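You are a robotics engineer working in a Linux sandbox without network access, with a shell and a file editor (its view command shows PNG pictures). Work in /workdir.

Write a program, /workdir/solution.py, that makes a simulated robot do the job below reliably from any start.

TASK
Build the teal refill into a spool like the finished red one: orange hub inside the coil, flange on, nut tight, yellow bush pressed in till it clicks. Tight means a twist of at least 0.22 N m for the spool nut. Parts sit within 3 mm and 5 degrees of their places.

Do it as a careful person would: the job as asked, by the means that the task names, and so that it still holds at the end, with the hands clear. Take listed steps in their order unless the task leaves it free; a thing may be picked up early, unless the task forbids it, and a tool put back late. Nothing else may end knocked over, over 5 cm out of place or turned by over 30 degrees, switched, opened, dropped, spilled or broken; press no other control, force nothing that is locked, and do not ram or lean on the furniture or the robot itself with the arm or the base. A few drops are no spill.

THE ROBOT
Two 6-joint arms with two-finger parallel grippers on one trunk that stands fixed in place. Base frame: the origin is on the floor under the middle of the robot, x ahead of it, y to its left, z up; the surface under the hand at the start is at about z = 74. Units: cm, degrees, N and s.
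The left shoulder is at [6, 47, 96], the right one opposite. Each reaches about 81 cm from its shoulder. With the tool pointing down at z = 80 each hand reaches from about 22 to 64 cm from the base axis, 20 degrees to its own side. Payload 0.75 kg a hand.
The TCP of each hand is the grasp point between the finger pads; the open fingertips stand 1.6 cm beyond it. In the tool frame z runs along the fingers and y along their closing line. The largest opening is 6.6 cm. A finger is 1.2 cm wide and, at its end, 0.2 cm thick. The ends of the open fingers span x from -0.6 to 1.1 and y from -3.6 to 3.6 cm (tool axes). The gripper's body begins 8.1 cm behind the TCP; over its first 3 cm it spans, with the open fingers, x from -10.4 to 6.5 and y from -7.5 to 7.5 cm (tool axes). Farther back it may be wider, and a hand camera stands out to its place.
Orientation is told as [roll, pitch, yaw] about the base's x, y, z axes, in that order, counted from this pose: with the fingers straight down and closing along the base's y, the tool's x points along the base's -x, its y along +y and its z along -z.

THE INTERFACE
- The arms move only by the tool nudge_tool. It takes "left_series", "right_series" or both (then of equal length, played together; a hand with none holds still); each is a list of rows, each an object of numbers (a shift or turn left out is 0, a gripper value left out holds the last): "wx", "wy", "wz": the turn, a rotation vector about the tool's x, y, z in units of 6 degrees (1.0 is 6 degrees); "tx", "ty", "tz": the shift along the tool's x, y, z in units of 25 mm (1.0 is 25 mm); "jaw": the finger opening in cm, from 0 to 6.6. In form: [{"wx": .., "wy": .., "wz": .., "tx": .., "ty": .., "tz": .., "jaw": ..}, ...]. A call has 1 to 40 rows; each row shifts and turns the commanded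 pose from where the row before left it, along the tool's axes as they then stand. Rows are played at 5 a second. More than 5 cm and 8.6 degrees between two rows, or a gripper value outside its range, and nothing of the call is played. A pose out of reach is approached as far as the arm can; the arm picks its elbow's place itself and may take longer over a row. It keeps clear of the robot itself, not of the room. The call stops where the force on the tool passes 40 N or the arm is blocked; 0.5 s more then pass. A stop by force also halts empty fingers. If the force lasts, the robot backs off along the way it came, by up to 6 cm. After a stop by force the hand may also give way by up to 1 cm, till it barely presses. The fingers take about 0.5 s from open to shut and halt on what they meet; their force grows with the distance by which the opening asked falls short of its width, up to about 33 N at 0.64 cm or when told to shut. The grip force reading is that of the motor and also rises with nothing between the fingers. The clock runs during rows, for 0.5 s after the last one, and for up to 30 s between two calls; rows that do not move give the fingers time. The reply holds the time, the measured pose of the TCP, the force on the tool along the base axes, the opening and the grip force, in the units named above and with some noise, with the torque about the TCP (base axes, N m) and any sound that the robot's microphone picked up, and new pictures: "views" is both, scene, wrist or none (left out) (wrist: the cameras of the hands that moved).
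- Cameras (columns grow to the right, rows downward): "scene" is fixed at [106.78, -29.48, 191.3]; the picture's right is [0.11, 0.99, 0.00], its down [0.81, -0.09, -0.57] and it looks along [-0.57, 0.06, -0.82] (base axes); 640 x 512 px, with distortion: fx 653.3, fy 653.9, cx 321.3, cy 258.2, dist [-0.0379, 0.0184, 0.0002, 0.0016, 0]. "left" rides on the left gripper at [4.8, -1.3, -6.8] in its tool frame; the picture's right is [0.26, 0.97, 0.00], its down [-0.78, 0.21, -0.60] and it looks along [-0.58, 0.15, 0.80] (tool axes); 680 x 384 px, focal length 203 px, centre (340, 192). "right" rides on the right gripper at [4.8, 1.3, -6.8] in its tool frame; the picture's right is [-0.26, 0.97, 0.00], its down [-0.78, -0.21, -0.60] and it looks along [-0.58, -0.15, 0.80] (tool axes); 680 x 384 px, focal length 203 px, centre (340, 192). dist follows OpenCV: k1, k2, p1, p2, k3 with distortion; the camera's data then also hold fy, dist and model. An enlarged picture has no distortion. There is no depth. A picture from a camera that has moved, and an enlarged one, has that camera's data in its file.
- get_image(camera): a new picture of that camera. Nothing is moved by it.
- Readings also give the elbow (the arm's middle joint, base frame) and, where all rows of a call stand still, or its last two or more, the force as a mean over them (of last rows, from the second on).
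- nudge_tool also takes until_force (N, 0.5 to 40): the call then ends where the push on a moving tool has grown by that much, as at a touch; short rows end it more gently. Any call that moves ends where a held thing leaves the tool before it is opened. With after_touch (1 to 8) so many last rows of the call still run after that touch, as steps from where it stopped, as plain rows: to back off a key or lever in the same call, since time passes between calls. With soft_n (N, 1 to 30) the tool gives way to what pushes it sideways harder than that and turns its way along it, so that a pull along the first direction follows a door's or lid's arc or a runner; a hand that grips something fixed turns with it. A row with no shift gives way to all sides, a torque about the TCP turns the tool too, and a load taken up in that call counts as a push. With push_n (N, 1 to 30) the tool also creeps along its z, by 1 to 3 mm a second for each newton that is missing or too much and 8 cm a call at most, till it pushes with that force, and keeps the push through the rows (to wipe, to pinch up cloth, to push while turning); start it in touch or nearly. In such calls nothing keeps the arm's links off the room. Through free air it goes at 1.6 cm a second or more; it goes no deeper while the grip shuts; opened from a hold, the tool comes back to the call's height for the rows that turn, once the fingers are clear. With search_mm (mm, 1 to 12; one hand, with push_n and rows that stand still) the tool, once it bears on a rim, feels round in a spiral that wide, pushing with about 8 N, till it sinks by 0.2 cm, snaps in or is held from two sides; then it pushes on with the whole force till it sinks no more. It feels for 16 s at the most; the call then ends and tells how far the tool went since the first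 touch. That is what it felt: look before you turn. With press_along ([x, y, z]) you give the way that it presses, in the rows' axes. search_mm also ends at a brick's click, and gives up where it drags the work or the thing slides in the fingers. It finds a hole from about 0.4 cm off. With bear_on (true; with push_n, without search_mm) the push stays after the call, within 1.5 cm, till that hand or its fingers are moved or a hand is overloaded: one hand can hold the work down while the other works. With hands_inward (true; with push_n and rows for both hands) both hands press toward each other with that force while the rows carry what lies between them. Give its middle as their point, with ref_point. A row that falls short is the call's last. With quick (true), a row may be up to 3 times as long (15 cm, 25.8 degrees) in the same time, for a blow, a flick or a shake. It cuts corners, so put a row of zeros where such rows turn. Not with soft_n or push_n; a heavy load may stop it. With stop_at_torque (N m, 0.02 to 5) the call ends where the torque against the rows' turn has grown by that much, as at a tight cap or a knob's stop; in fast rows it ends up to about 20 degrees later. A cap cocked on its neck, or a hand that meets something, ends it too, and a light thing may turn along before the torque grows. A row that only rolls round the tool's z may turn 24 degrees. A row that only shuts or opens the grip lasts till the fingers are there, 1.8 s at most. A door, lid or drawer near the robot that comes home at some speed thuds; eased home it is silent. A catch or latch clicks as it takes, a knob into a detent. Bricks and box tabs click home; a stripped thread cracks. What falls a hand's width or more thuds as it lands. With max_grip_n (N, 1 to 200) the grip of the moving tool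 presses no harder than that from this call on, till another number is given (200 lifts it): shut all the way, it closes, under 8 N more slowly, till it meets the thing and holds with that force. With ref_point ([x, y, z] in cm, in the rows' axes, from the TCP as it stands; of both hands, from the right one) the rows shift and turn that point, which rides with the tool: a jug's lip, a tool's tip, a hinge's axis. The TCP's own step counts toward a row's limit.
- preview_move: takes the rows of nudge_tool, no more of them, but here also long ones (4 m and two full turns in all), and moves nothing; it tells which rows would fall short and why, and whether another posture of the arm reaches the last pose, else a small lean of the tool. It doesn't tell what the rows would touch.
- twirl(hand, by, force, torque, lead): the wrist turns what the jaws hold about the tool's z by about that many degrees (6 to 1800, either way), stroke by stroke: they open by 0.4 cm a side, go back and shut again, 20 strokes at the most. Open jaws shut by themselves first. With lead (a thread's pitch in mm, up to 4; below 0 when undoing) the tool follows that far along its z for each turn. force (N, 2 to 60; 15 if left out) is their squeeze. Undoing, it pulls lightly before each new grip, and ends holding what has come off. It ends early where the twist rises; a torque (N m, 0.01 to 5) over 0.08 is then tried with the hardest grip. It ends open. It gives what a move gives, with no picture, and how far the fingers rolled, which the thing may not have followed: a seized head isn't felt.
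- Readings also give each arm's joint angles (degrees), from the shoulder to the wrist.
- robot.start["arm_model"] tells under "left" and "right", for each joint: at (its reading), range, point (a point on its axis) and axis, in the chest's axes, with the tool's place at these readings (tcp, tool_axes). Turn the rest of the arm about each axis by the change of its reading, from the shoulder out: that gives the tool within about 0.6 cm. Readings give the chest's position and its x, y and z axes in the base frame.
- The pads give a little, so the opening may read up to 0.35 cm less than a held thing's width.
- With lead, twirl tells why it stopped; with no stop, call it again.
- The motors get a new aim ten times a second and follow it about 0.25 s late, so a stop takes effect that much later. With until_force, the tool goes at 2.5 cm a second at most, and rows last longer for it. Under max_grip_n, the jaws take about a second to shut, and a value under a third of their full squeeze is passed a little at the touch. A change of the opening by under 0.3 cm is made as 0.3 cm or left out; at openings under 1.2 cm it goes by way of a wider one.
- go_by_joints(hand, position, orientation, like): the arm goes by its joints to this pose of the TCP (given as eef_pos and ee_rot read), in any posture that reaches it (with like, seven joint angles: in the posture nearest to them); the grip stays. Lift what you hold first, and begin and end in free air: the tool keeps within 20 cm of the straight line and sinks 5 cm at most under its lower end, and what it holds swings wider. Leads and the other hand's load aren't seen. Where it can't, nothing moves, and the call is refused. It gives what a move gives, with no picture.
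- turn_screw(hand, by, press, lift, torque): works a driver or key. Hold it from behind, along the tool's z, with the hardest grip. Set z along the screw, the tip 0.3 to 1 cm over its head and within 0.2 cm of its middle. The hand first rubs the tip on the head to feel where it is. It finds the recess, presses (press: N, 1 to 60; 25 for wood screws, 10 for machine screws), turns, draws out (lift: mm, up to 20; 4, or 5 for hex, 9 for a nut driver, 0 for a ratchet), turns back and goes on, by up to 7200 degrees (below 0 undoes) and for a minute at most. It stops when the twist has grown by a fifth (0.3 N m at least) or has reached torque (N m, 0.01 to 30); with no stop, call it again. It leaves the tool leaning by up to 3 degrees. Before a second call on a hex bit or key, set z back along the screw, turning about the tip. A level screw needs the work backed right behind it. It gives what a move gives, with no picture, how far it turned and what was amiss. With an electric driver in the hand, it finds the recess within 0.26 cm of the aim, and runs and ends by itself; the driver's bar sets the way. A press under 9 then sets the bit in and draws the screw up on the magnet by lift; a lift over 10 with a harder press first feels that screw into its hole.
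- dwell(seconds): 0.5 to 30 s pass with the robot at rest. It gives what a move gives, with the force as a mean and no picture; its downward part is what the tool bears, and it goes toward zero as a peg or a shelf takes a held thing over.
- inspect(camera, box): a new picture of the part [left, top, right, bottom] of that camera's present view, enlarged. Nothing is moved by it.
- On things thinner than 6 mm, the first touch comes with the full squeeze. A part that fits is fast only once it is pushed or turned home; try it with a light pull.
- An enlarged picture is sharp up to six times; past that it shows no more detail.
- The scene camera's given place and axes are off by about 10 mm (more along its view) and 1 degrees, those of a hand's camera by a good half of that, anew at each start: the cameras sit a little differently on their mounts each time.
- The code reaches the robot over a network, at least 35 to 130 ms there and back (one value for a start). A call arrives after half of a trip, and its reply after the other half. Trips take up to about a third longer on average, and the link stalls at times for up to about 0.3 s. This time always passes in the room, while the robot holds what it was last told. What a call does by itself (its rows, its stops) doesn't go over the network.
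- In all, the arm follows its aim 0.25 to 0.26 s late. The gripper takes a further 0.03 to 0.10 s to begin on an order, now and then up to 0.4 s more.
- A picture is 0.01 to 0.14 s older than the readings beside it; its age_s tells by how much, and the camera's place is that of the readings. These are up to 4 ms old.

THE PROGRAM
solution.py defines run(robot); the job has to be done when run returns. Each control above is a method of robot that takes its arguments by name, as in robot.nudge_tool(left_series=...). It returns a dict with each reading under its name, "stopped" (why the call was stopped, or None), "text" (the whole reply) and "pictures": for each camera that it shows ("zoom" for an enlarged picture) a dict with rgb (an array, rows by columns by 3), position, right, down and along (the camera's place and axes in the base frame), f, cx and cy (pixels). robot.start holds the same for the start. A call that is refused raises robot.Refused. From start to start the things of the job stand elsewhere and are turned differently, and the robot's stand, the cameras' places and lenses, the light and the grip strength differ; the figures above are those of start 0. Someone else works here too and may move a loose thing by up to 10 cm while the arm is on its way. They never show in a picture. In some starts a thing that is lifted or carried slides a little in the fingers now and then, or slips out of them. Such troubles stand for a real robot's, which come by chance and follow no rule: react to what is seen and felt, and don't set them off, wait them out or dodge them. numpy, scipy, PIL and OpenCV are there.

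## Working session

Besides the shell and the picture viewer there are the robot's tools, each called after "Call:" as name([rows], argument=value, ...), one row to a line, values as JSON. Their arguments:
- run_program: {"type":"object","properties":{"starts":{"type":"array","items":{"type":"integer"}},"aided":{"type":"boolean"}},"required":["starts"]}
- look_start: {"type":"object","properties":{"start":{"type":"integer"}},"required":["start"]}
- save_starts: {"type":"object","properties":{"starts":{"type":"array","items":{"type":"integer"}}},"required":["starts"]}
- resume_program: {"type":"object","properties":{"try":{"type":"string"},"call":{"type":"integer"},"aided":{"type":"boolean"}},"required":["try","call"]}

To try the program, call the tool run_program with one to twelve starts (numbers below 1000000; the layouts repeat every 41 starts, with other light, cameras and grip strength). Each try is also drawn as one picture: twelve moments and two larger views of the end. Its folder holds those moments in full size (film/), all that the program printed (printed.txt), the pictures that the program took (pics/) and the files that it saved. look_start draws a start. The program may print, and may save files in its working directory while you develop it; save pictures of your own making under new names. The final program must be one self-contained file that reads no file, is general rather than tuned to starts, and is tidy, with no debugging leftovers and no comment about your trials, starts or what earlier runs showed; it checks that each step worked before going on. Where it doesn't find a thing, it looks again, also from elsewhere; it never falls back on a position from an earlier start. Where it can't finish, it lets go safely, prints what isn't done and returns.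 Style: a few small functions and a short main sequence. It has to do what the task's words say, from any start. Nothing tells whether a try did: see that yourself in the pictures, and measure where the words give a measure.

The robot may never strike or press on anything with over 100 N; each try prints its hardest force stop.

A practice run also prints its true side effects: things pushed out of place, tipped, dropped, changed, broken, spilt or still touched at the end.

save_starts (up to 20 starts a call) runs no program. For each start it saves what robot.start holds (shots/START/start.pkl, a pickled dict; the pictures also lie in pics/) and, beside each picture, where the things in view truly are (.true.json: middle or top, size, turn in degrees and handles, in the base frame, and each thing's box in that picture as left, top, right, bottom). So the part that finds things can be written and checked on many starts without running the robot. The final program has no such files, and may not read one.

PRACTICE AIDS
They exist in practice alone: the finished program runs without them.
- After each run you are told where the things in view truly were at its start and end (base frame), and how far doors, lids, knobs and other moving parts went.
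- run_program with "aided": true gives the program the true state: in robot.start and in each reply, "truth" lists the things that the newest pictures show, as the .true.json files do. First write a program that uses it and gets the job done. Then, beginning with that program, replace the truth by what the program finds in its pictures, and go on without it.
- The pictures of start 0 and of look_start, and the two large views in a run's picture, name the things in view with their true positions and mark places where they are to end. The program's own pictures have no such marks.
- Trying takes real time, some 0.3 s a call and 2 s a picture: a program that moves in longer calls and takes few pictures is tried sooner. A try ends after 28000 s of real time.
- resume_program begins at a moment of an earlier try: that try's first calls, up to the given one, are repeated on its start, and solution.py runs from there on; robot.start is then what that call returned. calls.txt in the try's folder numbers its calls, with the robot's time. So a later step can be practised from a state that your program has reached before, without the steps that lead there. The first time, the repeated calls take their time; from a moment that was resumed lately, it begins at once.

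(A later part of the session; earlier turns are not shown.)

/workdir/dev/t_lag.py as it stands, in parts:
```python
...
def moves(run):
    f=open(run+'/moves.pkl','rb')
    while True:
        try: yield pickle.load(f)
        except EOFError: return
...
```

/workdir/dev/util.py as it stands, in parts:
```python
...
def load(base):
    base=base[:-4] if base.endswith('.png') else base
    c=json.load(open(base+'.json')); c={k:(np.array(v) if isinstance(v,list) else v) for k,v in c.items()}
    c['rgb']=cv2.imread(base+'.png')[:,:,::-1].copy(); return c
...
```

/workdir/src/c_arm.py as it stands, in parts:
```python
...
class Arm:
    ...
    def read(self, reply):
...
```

```bash
cd /workdir; cat runs/015_start85/log.txt | cut -c1-230
```

```text
t214.6 q6 -154.2 p[39.11, -37.66, 81.98] F[-5.8, -2.3, 21.3] T[-0.21, 0.11, 0.14] gap 4.38 nut [39.1, -37.5, 80.6] y11.0 half [39.1, -37.5, 77.8] y93.0  ["right joints allow a turn about the tool's z of: [330.0, -20.0]"]
t216.0 q6 -134.5 p[39.11, -37.69, 81.95] F[-4.4, -1.9, 17.3] T[-0.43, 0.37, 0.04] gap 4.38 nut [39.2, -37.5, 80.6] y-9.0 half [39.2, -37.5, 77.8] y93.0  ["right joints allow a turn about the tool's z of: [310.0, -40.0]"]
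t217.4 q6 -114.4 p[39.14, -37.73, 81.89] F[-7.0, -2.3, 18.4] T[-0.38, 0.21, 0.11] gap 4.38 nut [39.2, -37.5, 80.6] y-29.0 half [39.2, -37.5, 77.8] y93.0  ["right joints allow a turn about the tool's z of: [290.0, -60.0]"]
t218.8 q6 -94.3 p[39.12, -37.74, 81.87] F[-7.6, -2.6, 15.7] T[-0.2, -0.09, 0.17] gap 4.38 nut [39.2, -37.5, 80.6] y-50.0 half [39.2, -37.5, 77.8] y93.0  ["right joints allow a turn about the tool's z of: [270.0, -80.0]"]
t220.2 q6 -74.3 p[39.12, -37.75, 81.85] F[-5.8, -2.3, 16.1] T[0.04, 0.0, 0.01] gap 4.38 nut [39.2, -37.5, 80.5] y-70.0 half [39.2, -37.5, 77.8] y93.0  ["right joints allow a turn about the tool's z of: [250.0, -100.0]"]
t221.6 q6 -54.3 p[39.09, -37.76, 81.82] F[-5.3, -2.7, 19.7] T[-0.08, 0.34, 0.06] gap 4.38 nut [39.2, -37.5, 80.5] y-91.0 half [39.2, -37.5, 77.8] y93.0  ["right joints allow a turn about the tool's z of: [230.0, -120.0]"]
t223.0 q6 -34.2 p[39.08, -37.74, 81.79] F[-5.1, -2.7, 20.7] T[0.0, 0.55, 0.02] gap 4.35 nut [39.2, -37.5, 80.5] y-111.0 half [39.2, -37.5, 77.8] y93.0  ["right joints allow a turn about the tool's z of: [210.0, -140.0]"]
t224.4 q6 -14.5 p[39.09, -37.69, 81.75] F[-5.6, -2.6, 20.6] T[-0.07, 0.46, 0.0] gap 4.35 nut [39.2, -37.5, 80.5] y-131.0 half [39.2, -37.5, 77.8] y93.0  ["right joints allow a turn about the tool's z of: [190.0, -160.0]"]
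t225.8 q6 5.6 p[39.1, -37.66, 81.71] F[-2.9, -1.3, 17.0] T[-0.1, 0.47, 0.0] gap 4.35 nut [39.2, -37.5, 80.5] y-151.0 half [39.2, -37.5, 77.8] y92.0  ["right joints allow a turn about the tool's z of: [170.0, -180.0]"]
t227.2 q6 25.8 p[39.09, -37.66, 81.67] F[-3.3, -1.0, 20.1] T[-0.12, 0.52, -0.02] gap 4.35 nut [39.2, -37.5, 80.5] y-171.0 half [39.2, -37.5, 77.8] y92.0  ["right joints allow a turn about the tool's z of: [150.0, -200.0]"]
t228.6 q6 31.3 p[39.09, -37.65, 81.66] F[-6.9, -1.5, 20.2] T[-0.34, 0.27, 0.11] gap 4.35 nut [39.2, -37.5, 80.5] y-177.0 half [39.2, -37.5, 77.8] y92.0  ["right joints allow a turn about the tool's z of: [140.0, -200.0]"]
t230.0 q6 37.3 p[39.1, -37.65, 81.65] F[-7.0, -2.0, 19.2] T[-0.37, 0.32, 0.04] gap 4.35 nut [39.2, -37.5, 80.5] y177.0 half [39.2, -37.5, 77.8] y92.0  ["right joints allow a turn about the tool's z of: [130.0, -210.0]"]
t231.4 q6 43.4 p[39.1, -37.64, 81.64] F[-6.8, -1.4, 18.9] T[-0.41, 0.32, 0.08] gap 4.35 nut [39.2, -37.5, 80.5] y171.0 half [39.2, -37.5, 77.8] y92.0  ["right joints allow a turn about the tool's z of: [130.0, -220.0]"]
t232.8 q6 49.2 p[39.11, -37.64, 81.63] F[-6.5, -1.6, 18.9] T[-0.37, 0.24, 0.11] gap 4.35 nut [39.2, -37.5, 80.5] y165.0 half [39.2, -37.5, 77.8] y92.0  ["right joints allow a turn about the tool's z of: [120.0, -220.0]"]
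t234.2 q6 55.1 p[39.11, -37.63, 81.62] F[-6.0, -1.4, 19.3] T[-0.36, 0.18, 0.16] gap 4.35 nut [39.2, -37.5, 80.5] y159.0 half [39.2, -37.5, 77.8] y92.0  ["right joints allow a turn about the tool's z of: [120.0, -230.0]"]
t235.6 q6 61.3 p[39.09, -37.63, 81.61] F[-1.8, -0.6, 17.9] T[-0.18, 0.53, 0.07] gap 4.35 nut [39.2, -37.5, 80.5] y153.0 half [39.2, -37.5, 77.8] y92.0  ["right joints allow a turn about the tool's z of: [110.0, -230.0]"]
t237.0 q6 67.0 p[39.1, -37.62, 81.6] F[-1.9, -0.8, 20.8] T[-0.24, 0.74, 0.12] gap 4.35 nut [39.2, -37.5, 80.5] y147.0 half [39.2, -37.5, 77.8] y92.0  ["right joints allow a turn about the tool's z of: [100.0, -240.0]"]
t238.4 q6 71.8 p[39.1, -37.62, 81.6] F[-5.7, -1.9, 18.2] T[-0.2, 0.46, 0.31] gap 4.38 nut [39.2, -37.5, 80.5] y142.0 half [39.2, -37.5, 77.8] y92.0  ["right joints allow a turn about the tool's z of: [100.0, -250.0]"]
t239.8 q6 77.7 p[39.18, -37.6, 81.56] F[-6.4, -2.6, 17.4] T[-0.19, 0.3, 0.35] gap 4.38 nut [39.3, -37.5, 80.5] y136.0 half [39.3, -37.5, 77.8] y90.0  ["right joints allow a turn about the tool's z of: [90.0, -250.0]"]
t241.2 q6 84.0 p[39.27, -37.65, 81.54] F[0.1, -2.7, 20.1] T[-0.21, 0.73, 0.35] gap 4.38 nut [39.4, -37.6, 80.5] y130.0 half [39.4, -37.6, 77.8] y84.0  ["right joints allow a turn about the tool's z of: [90.0, -260.0]"]
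t242.6 q6 89.0 p[39.31, -37.68, 81.54] F[-4.1, -1.5, 19.0] T[-0.28, 0.45, 0.53] gap 4.38 nut [39.4, -37.6, 80.5] y125.0 half [39.4, -37.6, 77.8] y79.0  ["right joints allow a turn about the tool's z of: [80.0, -260.0]"]
t244.0 q6 95.6 p[39.34, -37.67, 81.53] F[-3.0, -0.9, 19.3] T[-0.27, 0.58, 0.43] gap 4.38 nut [39.5, -37.6, 80.5] y119.0 half [39.5, -37.6, 77.8] y73.0  ["right joints allow a turn about the tool's z of: [70.0, -270.0]"]
t245.4 q6 101.7 p[39.35, -37.7, 81.53] F[1.5, -2.9, 21.3] T[-0.2, 1.16, 0.41] gap 4.38 nut [39.5, -37.6, 80.5] y112.0 half [39.5, -37.6, 77.8] y66.0  ["right joints allow a turn about the tool's z of: [70.0, -280.0]"]
t246.8 q6 108.1 p[39.37, -37.72, 81.52] F[-2.3, -1.3, 19.0] T[-0.19, 0.64, 0.37] gap 4.38 nut [39.5, -37.7, 80.5] y106.0 half [39.5, -37.7, 77.8] y60.0  ["right joints allow a turn about the tool's z of: [60.0, -280.0]"]
t248.2 q6 113.9 p[39.39, -37.72, 81.52] F[-3.3, -2.5, 16.3] T[-0.09, 0.04, 0.35] gap 4.38 nut [39.5, -37.6, 80.5] y100.0 half [39.5, -37.6, 77.8] y54.0  ["right joints allow a turn about the tool's z of: [60.0, -290.0]"]
t249.6 q6 119.7 p[39.4, -37.7, 81.53] F[-1.8, -1.0, 18.8] T[-0.12, 0.42, 0.4] gap 4.38 nut [39.5, -37.6, 80.5] y94.0 half [39.5, -37.6, 77.8] y48.0  ["right joints allow a turn about the tool's z of: [50.0, -290.0]"]
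t251.0 q6 125.9 p[39.4, -37.72, 81.53] F[-1.4, -2.5, 19.7] T[0.07, 0.65, 0.25] gap 4.38 nut [39.5, -37.6, 80.5] y88.0 half [39.5, -37.6, 77.8] y42.0  ["right joints allow a turn about the tool's z of: [40.0, -300.0]"]
t252.4 q6 131.6 p[39.46, -37.68, 81.51] F[1.0, -0.5, 16.2] T[-0.02, 0.17, 0.35] gap 4.38 nut [39.5, -37.6, 80.5] y82.0 half [39.5, -37.6, 77.8] y36.0  ["right joints allow a turn about the tool's z of: [40.0, -310.0]"]
t253.8 q6 138.0 p[39.45, -37.68, 81.5] F[-2.4, -2.8, 19.0] T[0.19, 0.61, 0.26] gap 4.35 nut [39.5, -37.6, 80.5] y75.0 half [39.5, -37.6, 77.8] y29.0  ["right joints allow a turn about the tool's z of: [30.0, -310.0]"]
t255.2 q6 144.4 p[39.45, -37.67, 81.49] F[-2.2, -2.7, 17.1] T[0.3, 0.21, 0.23] gap 4.35 nut [39.5, -37.6, 80.5] y69.0 half [39.5, -37.6, 77.8] y23.0  ["right joints allow a turn about the tool's z of: [30.0, -320.0]"]
t256.6 q6 149.7 p[39.49, -37.63, 81.49] F[-2.4, -2.2, 16.0] T[0.11, -0.13, 0.4] gap 4.35 nut [39.6, -37.5, 80.5] y64.0 half [39.6, -37.5, 77.8] y18.0  ["right joints allow a turn about the tool's z of: [20.0, -320.0]"]
t258.0 q6 155.9 p[39.52, -37.64, 81.49] F[-2.4, -1.3, 19.1] T[0.1, 0.27, 0.38] gap 4.35 nut [39.6, -37.5, 80.5] y58.0 half [39.6, -37.5, 77.8] y12.0  ["right joints allow a turn about the tool's z of: [10.0, -330.0]"]
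t259.4 q6 161.6 p[39.53, -37.63, 81.48] F[-3.2, -1.0, 20.9] T[0.02, 0.49, 0.35] gap 4.35 nut [39.6, -37.5, 80.5] y52.0 half [39.6, -37.5, 77.8] y6.0  ["right joints allow a turn about the tool's z of: [10.0, -340.0]"]
t260.8 q6 167.8 p[39.54, -37.63, 81.47] F[-6.1, -2.6, 16.5] T[-0.01, -0.35, 0.36] gap 4.35 nut [39.6, -37.5, 80.5] y46.0 half [39.6, -37.5, 77.8] y0.0  ["right joints allow a turn about the tool's z of: [0.0, -340.0]"]
```

```bash
cd /workdir
cat > dev/exp2.py <<'EOF'
import numpy as np
def run(robot):
    f = open("log.txt", "a")
    def T():
        o = robot.get_image(camera="right"); t = {x["name"].split()[-1]: x for x in o["truth"]}
        return "half %s y%s nut-half %s flange-half %s" % (t["half"]["centre"][:2], t["half"]["yaw"], (t["nut"]["yaw"] - t["half"]["yaw"]) % 360, (t["flange"]["yaw"] - t["half"]["yaw"]) % 360)
    def go(rows, **k):
        o = robot.nudge_tool(right_series=rows, **k)
        extra = [l[:150] for l in o["text"].split("\n") if not l.startswith(("clock", "left_", "right", "chest", "stopped"))]
        print("t%.1f %s q6 %.1f p%s F%s T%s gap %.2f %s %s %s" % (o["clock"], k, o["right_joint angles"][6], o["right_eef_pos"], o["right_ft_force"], o["right_ft_torque"], o["right_finger_gap"], T(), o["stopped"] or "", extra or ""), file=f, flush=True)
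        return o
    go([{"wz": 3.9}] * 8 + [{}] * 2, push_n=3)
    go([{"wz": 1.0}] * 2 + [{}] * 2, push_n=25)
    for k in range(5): go([{"wz": 1.0}] * 2 + [{}] * 3, push_n=25, stop_at_torque=0.3)
    for k in range(3): go([{"wz": 1.0}] * 2 + [{}] * 3, push_n=30)
EOF
cp dev/exp2.py solution.py
```

```text
(no output)
```

Call:
resume_program(try="014_start85", call=185, aided=true)

```text
start 85: the program ran to its end; ended at 230 s after 20 calls; force stops 2, the hardest at 40 N; side effects: rf nut is still touched; picture: runs/016_start85/film.png
truly, at the start (base frame, cm): empty spool half middle [37.0, -37.8, 77.8], turned 178.0 degrees; teal refill coil middle [44.0, -19.5, 75.8], turned 41.0 degrees; orange hub middle [42.3, -2.5, 76.7], turned -89.0 degrees; top flange middle [38.6, -61.7, 74.9], turned -115.0 degrees; spool nut middle [35.0, -2.7, 75.1], turned -89.0 degrees; yellow bush middle [29.6, -2.9, 75.5], turned -89.0 degrees; purple parts tray middle [36.8, -2.7, 74.7], turned -89.0 degrees; finished red spool middle [62.1, -46.6, 78.3], turned -97.0 degrees
truly, at the end (base frame, cm): empty spool half middle [40.1, -37.3, 77.8], turned 16.0 degrees; teal refill coil middle [40.1, -37.3, 76.2], turned -142.0 degrees; top flange middle [40.2, -37.3, 78.9], turned 110.0 degrees; spool nut middle [40.1, -37.3, 80.5], turned 77.0 degrees; yellow bush middle [29.6, -2.9, 75.5], turned -89.0 degrees; finished red spool middle [62.1, -46.6, 78.3], turned -97.0 degrees; purple parts tray middle [36.8, -2.7, 74.7], turned -89.0 degrees
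```

```bash
cd /workdir; cat runs/016_start85/log.txt | cut -c1-330
```

```text
t215.6 {'push_n': 3} q6 32.5 p[38.77, -37.72, 82.03] F[-3.1, -1.2, 9.2] T[-0.46, 0.38, 0.16] gap 4.38 half [38.9, -37.6] y25.0 nut-half 161.0 flange-half 107.0  
t217.0 {'push_n': 25} q6 44.6 p[39.26, -37.62, 81.88] F[-10.4, -3.4, 31.9] T[-0.16, 0.48, 0.07] gap 4.38 half [39.3, -37.4] y23.0 nut-half 148.0 flange-half 107.0  
t218.6 {'push_n': 25, 'stop_at_torque': 0.3} q6 56.8 p[39.3, -37.62, 81.85] F[-11.1, -3.7, 31.2] T[-0.14, 0.49, 0.01] gap 4.38 half [39.4, -37.4] y23.0 nut-half 136.0 flange-half 106.0  
t220.6 {'push_n': 25, 'stop_at_torque': 0.3} q6 68.6 p[39.42, -37.61, 81.82] F[-7.7, -1.7, 31.5] T[-0.22, 0.55, 0.14] gap 4.42 half [39.5, -37.4] y22.0 nut-half 125.0 flange-half 107.0  
t222.2 {'push_n': 25, 'stop_at_torque': 0.3} q6 80.6 p[39.41, -37.61, 81.8] F[-9.4, -3.1, 33.9] T[-0.2, 0.63, 0.16] gap 4.42 half [39.5, -37.4] y22.0 nut-half 113.0 flange-half 107.0  
t223.8 {'push_n': 25, 'stop_at_torque': 0.3} q6 92.3 p[39.4, -37.62, 81.77] F[-7.2, -1.8, 32.4] T[-0.21, 0.62, 0.18] gap 4.38 half [39.5, -37.4] y22.0 nut-half 100.0 flange-half 107.0  
t225.4 {'push_n': 25, 'stop_at_torque': 0.3} q6 104.5 p[39.38, -37.61, 81.74] F[-8.3, -2.5, 31.7] T[-0.03, 0.67, 0.17] gap 4.38 half [39.5, -37.4] y22.0 nut-half 88.0 flange-half 107.0  
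t227.0 {'push_n': 30} q6 116.4 p[39.44, -37.57, 81.54] F[-9.9, -3.5, 37.8] T[0.02, 0.97, 0.16] gap 4.38 half [39.5, -37.4] y23.0 nut-half 74.0 flange-half 106.0  
t228.7 {'push_n': 30} q6 126.4 p[39.43, -37.55, 81.55] F[-3.1, 0.2, 0.3] T[-0.06, -0.41, 0.08] gap 4.38 half [39.6, -37.4] y22.0 nut-half 65.0 flange-half 97.0 stopped in row 5 (right hand): the force on the tool passed its limit at 40 N (the readings are from after the stop); the commanded pose is now the measured one ['stops s
t230.1 {'push_n': 30} q6 135.8 p[39.92, -37.49, 81.57] F[-0.9, 0.6, -0.5] T[-0.07, -0.43, 0.04] gap 4.38 half [40.1, -37.3] y16.0 nut-half 61.0 flange-half 94.0 stopped in row 5 (right hand): the force on the tool passed its limit at 40 N (the readings are from after the stop); the commanded pose is now the measured one ['stops 
```

```bash
cd /workdir
python3 - <<'EOF'
s=open('dev/exp2.py').read()
i=s.index('    go([{"wz": 3.9}] * 8')
s=s[:i]+'''    go([{"wz": 3.9}] * 8 + [{}] * 2, push_n=12, stop_at_torque=0.2)
    go([{}] * 3, push_n=23)
    go([{"wz": 1.0}] * 10 + [{}] * 3, push_n=23, stop_at_torque=0.25)
    for k in range(3): go([{"wz": 0.7}] * 3 + [{}] * 3, push_n=23, stop_at_torque=0.25)
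    for k in range(4): go([{"wz": 1.0}] * 1, push_n=23)
'''
open('dev/exp2.py','w').write(s)
EOF
cp dev/exp2.py solution.py
```

```text
(no output)
```

Call:
resume_program(try="014_start85", call=185, aided=true)

```text
start 85: the program ran to its end; ended at 232 s after 20 calls; force stops 0; side effects: rf flange is still touched; rf nut is still touched; picture: runs/017_start85/film.png
truly, at the start (base frame, cm): empty spool half middle [37.0, -37.8, 77.8], turned 178.0 degrees; teal refill coil middle [44.0, -19.5, 75.8], turned 41.0 degrees; orange hub middle [42.3, -2.5, 76.7], turned -89.0 degrees; top flange middle [38.6, -61.7, 74.9], turned -115.0 degrees; spool nut middle [35.0, -2.7, 75.1], turned -89.0 degrees; yellow bush middle [29.6, -2.9, 75.5], turned -89.0 degrees; purple parts tray middle [36.8, -2.7, 74.7], turned -89.0 degrees; finished red spool middle [62.1, -46.6, 78.3], turned -97.0 degrees
truly, at the end (base frame, cm): empty spool half middle [39.9, -37.2, 77.8], turned 18.0 degrees; teal refill coil middle [40.0, -37.2, 76.2], turned -140.0 degrees; top flange middle [39.8, -37.1, 78.9], turned 126.0 degrees; spool nut middle [39.9, -37.2, 80.5], turned 62.0 degrees; yellow bush middle [29.6, -2.9, 75.5], turned -89.0 degrees; finished red spool middle [62.1, -46.6, 78.3], turned -97.0 degrees; purple parts tray middle [36.8, -2.7, 74.7], turned -89.0 degrees
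```

```bash
cd /workdir; cat runs/017_start85/log.txt | cut -c1-380
```

```text
t217.2 {'push_n': 12, 'stop_at_torque': 0.2} q6 32.8 p[39.1, -37.67, 81.83] F[-0.8, -1.2, 15.3] T[-0.36, 0.51, 0.04] gap 4.38 half [39.2, -37.5] y73.0 nut-half 111.0 flange-half 108.0  
t218.4 {'push_n': 23} q6 32.7 p[39.23, -37.65, 81.78] F[-9.1, -2.5, 29.3] T[-0.32, 0.4, 0.17] gap 4.38 half [39.3, -37.5] y73.0 nut-half 110.0 flange-half 108.0  
t222.0 {'push_n': 23, 'stop_at_torque': 0.25} q6 91.0 p[39.37, -37.64, 81.65] F[-9.8, -4.3, 30.5] T[-0.05, 0.79, 0.25] gap 4.38 half [39.4, -37.4] y72.0 nut-half 51.0 flange-half 108.0  
t225.0 {'push_n': 23, 'stop_at_torque': 0.25} q6 102.2 p[39.55, -37.61, 81.62] F[-8.7, -2.9, 29.0] T[-0.12, 0.02, 0.61] gap 4.42 half [39.7, -37.4] y66.0 nut-half 46.0 flange-half 108.0  
t226.8 {'push_n': 23, 'stop_at_torque': 0.25} q6 114.2 p[39.71, -37.54, 81.58] F[-7.4, -3.2, 32.0] T[-0.15, 0.47, 0.65] gap 4.42 half [39.8, -37.3] y55.0 nut-half 45.0 flange-half 108.0  
t228.6 {'push_n': 23, 'stop_at_torque': 0.25} q6 129.1 p[39.74, -37.5, 81.54] F[-3.3, -2.5, 32.1] T[0.21, 0.77, 0.29] gap 4.38 half [39.9, -37.3] y41.0 nut-half 44.0 flange-half 108.0  
t229.5 {'push_n': 23} q6 134.9 p[39.74, -37.49, 81.53] F[-6.5, -3.6, 27.6] T[-0.01, 0.18, 0.36] gap 4.38 half [39.9, -37.3] y36.0 nut-half 44.0 flange-half 107.0  
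t230.3 {'push_n': 23} q6 141.0 p[39.72, -37.49, 81.52] F[-8.4, -3.3, 26.4] T[0.03, -0.01, 0.35] gap 4.38 half [39.9, -37.3] y29.0 nut-half 44.0 flange-half 108.0  
t231.1 {'push_n': 23} q6 146.7 p[39.72, -37.48, 81.51] F[-8.5, -3.0, 29.8] T[-0.08, 0.47, 0.38] gap 4.38 half [39.9, -37.3] y24.0 nut-half 44.0 flange-half 108.0  
t232.0 {'push_n': 23} q6 152.5 p[39.74, -37.46, 81.49] F[-3.2, -2.9, 28.8] T[0.43, 0.68, 0.44] gap 4.38 half [39.9, -37.2] y18.0 nut-half 44.0 flange-half 108.0  
```

```bash
cd /workdir
grep "nut sh" runs/014_start0/log.txt runs/014_start85/log.txt | cut -c1-150; python3 - <<'EOF'
import pickle, glob, numpy as np
from scipy.spatial.transform import Rotation as R
for f in sorted(glob.glob('runs/01[0-4]*/moves.pkl')):
    v=[]
    with open(f,'rb') as h:
        while 1:
            try: n,name,side,k,o=pickle.load(h)
            except Exception: break
            if o[side+'_finger_force']<1 and side=='right':
                z=R.from_euler('xyz',o[side+'_ee_rot'],degrees=True).as_matrix()[:,2]
                v.append(np.dot(o[side+'_ft_torque'],z))
    if v: print(f,len(v),np.percentile(np.abs(v),[50,75,90,100]).round(2))
EOF
```

```text
runs/014_start0/log.txt:[13]    fit008 scene nut sh0.86 n163 b0.95 reach1.8 d[-0.88  0.38 -0.49] tilt[0.16 0.32]
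runs/014_start0/log.txt:[183]    fit074 wrist nut sh0.68 n126 b1.00 reach1.3 d[-0.49 -0.56  0.59] tilt[0.18 0.01]
runs/014_start0/log.txt:[185]    fit075 wrist nut sh0.59 n107 b0.80 reach0.5 d[-0.14 -0.03  0.07] tilt[ 0.88 -0.04]
runs/014_start0/log.txt:[190]    fit076 wrist nut sh0.58 n103 b0.85 reach0.4 d[-0.07 -0.02  0.02] tilt[0.24 0.08]
runs/014_start0/log.txt:[193]    fit077 wrist nut sh0.66 n109 b0.84 reach1.1 d[ 0.1   0.11 -0.  ] tilt[-0.65  0.07]
runs/014_start0/log.txt:[195]    fit078 wrist nut sh0.63 n104 b0.71 reach0.7 d[-0.01 -0.01  0.01] tilt[-0.86 -0.02]
runs/014_start0/log.txt:[197]    fit079 wrist nut sh0.56 n93 b0.60 reach0.7 d[ 0.18 -0.05 -0.02] tilt[ 1.01 -0.01]
runs/014_start0/log.txt:[201]    fit082 wrist nut sh0.61 n99 b0.75 reach0.7 d[ 0.01 -0.01 -0.25] tilt[0.68 3.86]
runs/014_start0/log.txt:[203]    fit083 wrist nut sh0.60 n98 b0.56 reach0.7 d[-0.  0.  0.] tilt[-0.12  0.54]
runs/014_start0/log.txt:[209]    fit086 wrist nut sh0.59 n88 b0.64 reach0.7 d[-0.05  0.02  0.02] tilt[0.59 0.41]
runs/014_start0/log.txt:[215]    fit089 wrist nut sh0.57 n93 b0.71 reach1.1 d[-0.07  0.02 -0.15] tilt[1.32 1.5 ]
runs/014_start0/log.txt:[220]    fit090 wrist nut sh0.56 n88 b0.47 reach1.5 d[ 0.12 -0.09 -0.13] tilt[ 0.24 -1.63]
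runs/014_start0/log.txt:[231]    fit093 wrist nut sh0.45 n78 b0.36 reach1.5 d[0.81 0.23 0.1 ] tilt[-0.66 -0.62]
runs/014_start85/log.txt:[13]    fit008 scene nut sh0.86 n157 b1.00 reach1.8 d[-1.21  1.15 -0.56] tilt[0.32 0.25]
runs/014_start85/log.txt:[119]    fit062 wrist nut sh0.72 n136 b1.00 reach1.5 d[0.32 0.05 0.62] tilt[ 0.57 -0.07]
runs/014_start85/log.txt:[121]    fit063 wrist nut sh0.61 n114 b0.78 reach0.5 d[ 0.01  0.04 -0.02] tilt[0.46 1.4 ]
runs/014_start85/log.txt:[124]    fit064 wrist nut sh0.55 n102 b0.73 reach0.4 d[-0.01 -0.01  0.02] tilt[0.44 1.08]
runs/014_start85/log.txt:[127]    fit065 wrist nut sh0.57 n100 b0.85 reach1.1 d[ 0.04 -0.02 -0.03] tilt[ 0.02 -0.82]
runs/014_start85/log.txt:[129]    fit066 wrist nut sh0.61 n106 b1.00 reach0.7 d[-0.06 -0.01  0.09] tilt[-0.26 -0.52]
runs/014_start85/log.txt:[131]    fit067 wrist nut sh0.55 n96 b0.65 reach0.7 d[ 0.07 -0.03 -0.12] tilt[ 1.24 -0.1 ]
runs/014_start85/log.txt:[135]    fit070 wrist nut sh0.58 n101 b0.67 reach0.7 d[-0.02  0.    0.04] tilt[-0.31  0.52]
runs/014_start85/log.txt:[137]    fit071 wrist nut sh0.54 n94 b0.62 reach0.7 d[ 0.02 -0.01 -0.04] tilt[-0.42  0.05]
runs/014_start85/log.txt:[142]    fit074 wrist nut sh0.53 n78 b0.60 reach0.7 d[-0.11  0.04  0.11] tilt[0.95 2.44]
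runs/014_start85/log.txt:[148]    fit077 wrist nut sh0.55 n87 b0.53 reach1.1 d[ 0.04 -0.02 -0.13] tilt[-0.11  2.13]
runs/014_start85/log.txt:[153]    fit078 wrist nut sh0.64 n101 b0.75 reach1.4 d[-0.    0.06  0.03] tilt[ 0.88 -1.25]
runs/014_start85/log.txt:[162]    fit081 wrist nut sh0.58 n93 b0.51 reach1.5 d[-0.02 -0.14 -0.01] tilt[-0.81  0.1 ]
runs/014_start85/log.txt:[170]    fit084 wrist nut sh0.53 n83 b0.55 reach1.5 d[0.75 0.31 0.  ] tilt[ 0.07 -0.22]
runs/014_start85/log.txt:[179]    fit087 wrist nut sh0.60 n92 b0.58 reach1.5 d[0.68 0.12 0.04] tilt[ 0.35 -0.34]
runs/014_start85/log.txt:[190]    fit090 wrist nut sh0.55 n74 b0.48 reach1.5 d[0.9  0.31 0.05] tilt[-0.62 -0.11]
runs/014_start85/log.txt:[201]    fit093 wrist nut sh0.46 n63 b0.29 reach1.5 d[0.64 0.23 0.21] tilt[-0.69  0.09]
runs/014_start85/log.txt:[211]    fit096 wrist nut sh0.58 n77 b0.67 reach1.5 d[0.98 0.46 0.24] tilt[-0.95 -1.2 ]
runs/014_start85/log.txt:[221]    fit099 wrist nut sh0.24 n10 b0.21 reach1.5 d[-0.02 -0.67 -1.17] tilt[-0.01 -0.49]
runs/010_start44/moves.pkl 5 [0.05 0.08 0.1  0.11]
runs/011_start126/moves.pkl 64 [0.05 0.07 0.1  0.14]
runs/011_start44/moves.pkl 113 [0.06 0.09 0.11 0.13]
runs/011_start85/moves.pkl 45 [0.04 0.07 0.09 0.1 ]
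runs/014_start0/moves.pkl 59 [0.03 0.05 0.06 0.1 ]
runs/014_start85/moves.pkl 64 [0.06 0.09 0.1  0.13]
```

```bash
cd /workdir; ls runs/014_start85/ | head -20; ls runs/014_start85/pics | head; ls runs/014_start85/pics | wc -l; cat dev/util.py dev/mont.py; python3 dev/mont.py 2 1 runs/014_start85/pics/fit063.jpg runs/014_start85/pics/fit078.jpg runs/014_start85/pics/fit093.jpg runs/014_start0/pics/fit093.jpg 2>&1 | tail -1
```

```text
calls.log
calls.txt
film
film.png
fit001.jpg
fit002.jpg
fit003.jpg
fit004.jpg
fit005.jpg
fit006.jpg
fit007.jpg
fit008.jpg
fit009.jpg
fit010.jpg
fit011.jpg
fit012.jpg
fit013.jpg
fit014.jpg
fit015.jpg
fit016.jpg
000_left.json
000_left.png
000_right.json
000_right.png
000_scene.json
000_scene.png
003_zoom.json
003_zoom.png
007_zoom.json
007_zoom.png
206
import json,pickle,glob,os,sys,time,cv2,numpy as np
np.set_printoptions(suppress=True,linewidth=200,precision=2)
def lib(*names):
    g={}
    for f in sorted(glob.glob('/workdir/src/*.py')):
        if os.path.basename(f)[0] in names[0]: exec(compile(open(f).read(),f,'exec'),g)
    return g
def load(base):
    base=base[:-4] if base.endswith('.png') else base
    c=json.load(open(base+'.json')); c={k:(np.array(v) if isinstance(v,list) else v) for k,v in c.items()}
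    c['rgb']=cv2.imread(base+'.png')[:,:,::-1].copy(); return c
def dots(im,uv,col=(0,255,0),r=10):
    for u,v in uv: cv2.circle(im,(int(u*16),int(v*16)),r,col,-1,cv2.LINE_AA,4)
def show(ims,cols,sc=1.0,out='/workdir/dev/z.png'):
    ims=[cv2.resize(i,None,fx=sc,fy=sc,interpolation=cv2.INTER_AREA) for i in ims]
    W=max(i.shape[1] for i in ims); rows=[]
    for k in range(0,len(ims),cols):
        r=ims[k:k+cols]; H=max(i.shape[0] for i in r); o=np.zeros((H,W*cols,3),np.uint8)
        for j,i in enumerate(r): o[:i.shape[0],j*W:j*W+i.shape[1]]=i
        rows.append(o)
    cv2.imwrite(out,np.vstack(rows)[:,:,::-1])
def true_things(log0):
    return {t['name'].split()[-1]:t for t in log0}
import sys,cv2,numpy as np,os
# mont.py cols scale files...
cols=int(sys.argv[1]); sc=float(sys.argv[2]); ims=[]
for f in sys.argv[3:]:
    im=cv2.imread(f); im=cv2.resize(im,None,fx=sc,fy=sc,interpolation=cv2.INTER_AREA)
    cv2.putText(im,os.path.basename(f)[:-4],(3,14),0,0.45,(0,0,255),1,cv2.LINE_AA); ims.append(im)
W=max(i.shape[1] for i in ims); rows=[]
for k in range(0,len(ims),cols):
    r=ims[k:k+cols]; H=max(i.shape[0] for i in r); o=np.zeros((H,W*cols,3),np.uint8)
    for j,i in enumerate(r): o[:i.shape[0],j*W:j*W+i.shape[1]]=i
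    rows.append(o)
cv2.imwrite('/workdir/dev/z.png',np.vstack(rows))
```

```bash
cd /workdir; python3 dev/mont.py 2 1 runs/014_start85/fit063.jpg runs/014_start85/fit078.jpg runs/014_start85/fit093.jpg runs/014_start0/fit093.jpg
```

```text
(no output)
```

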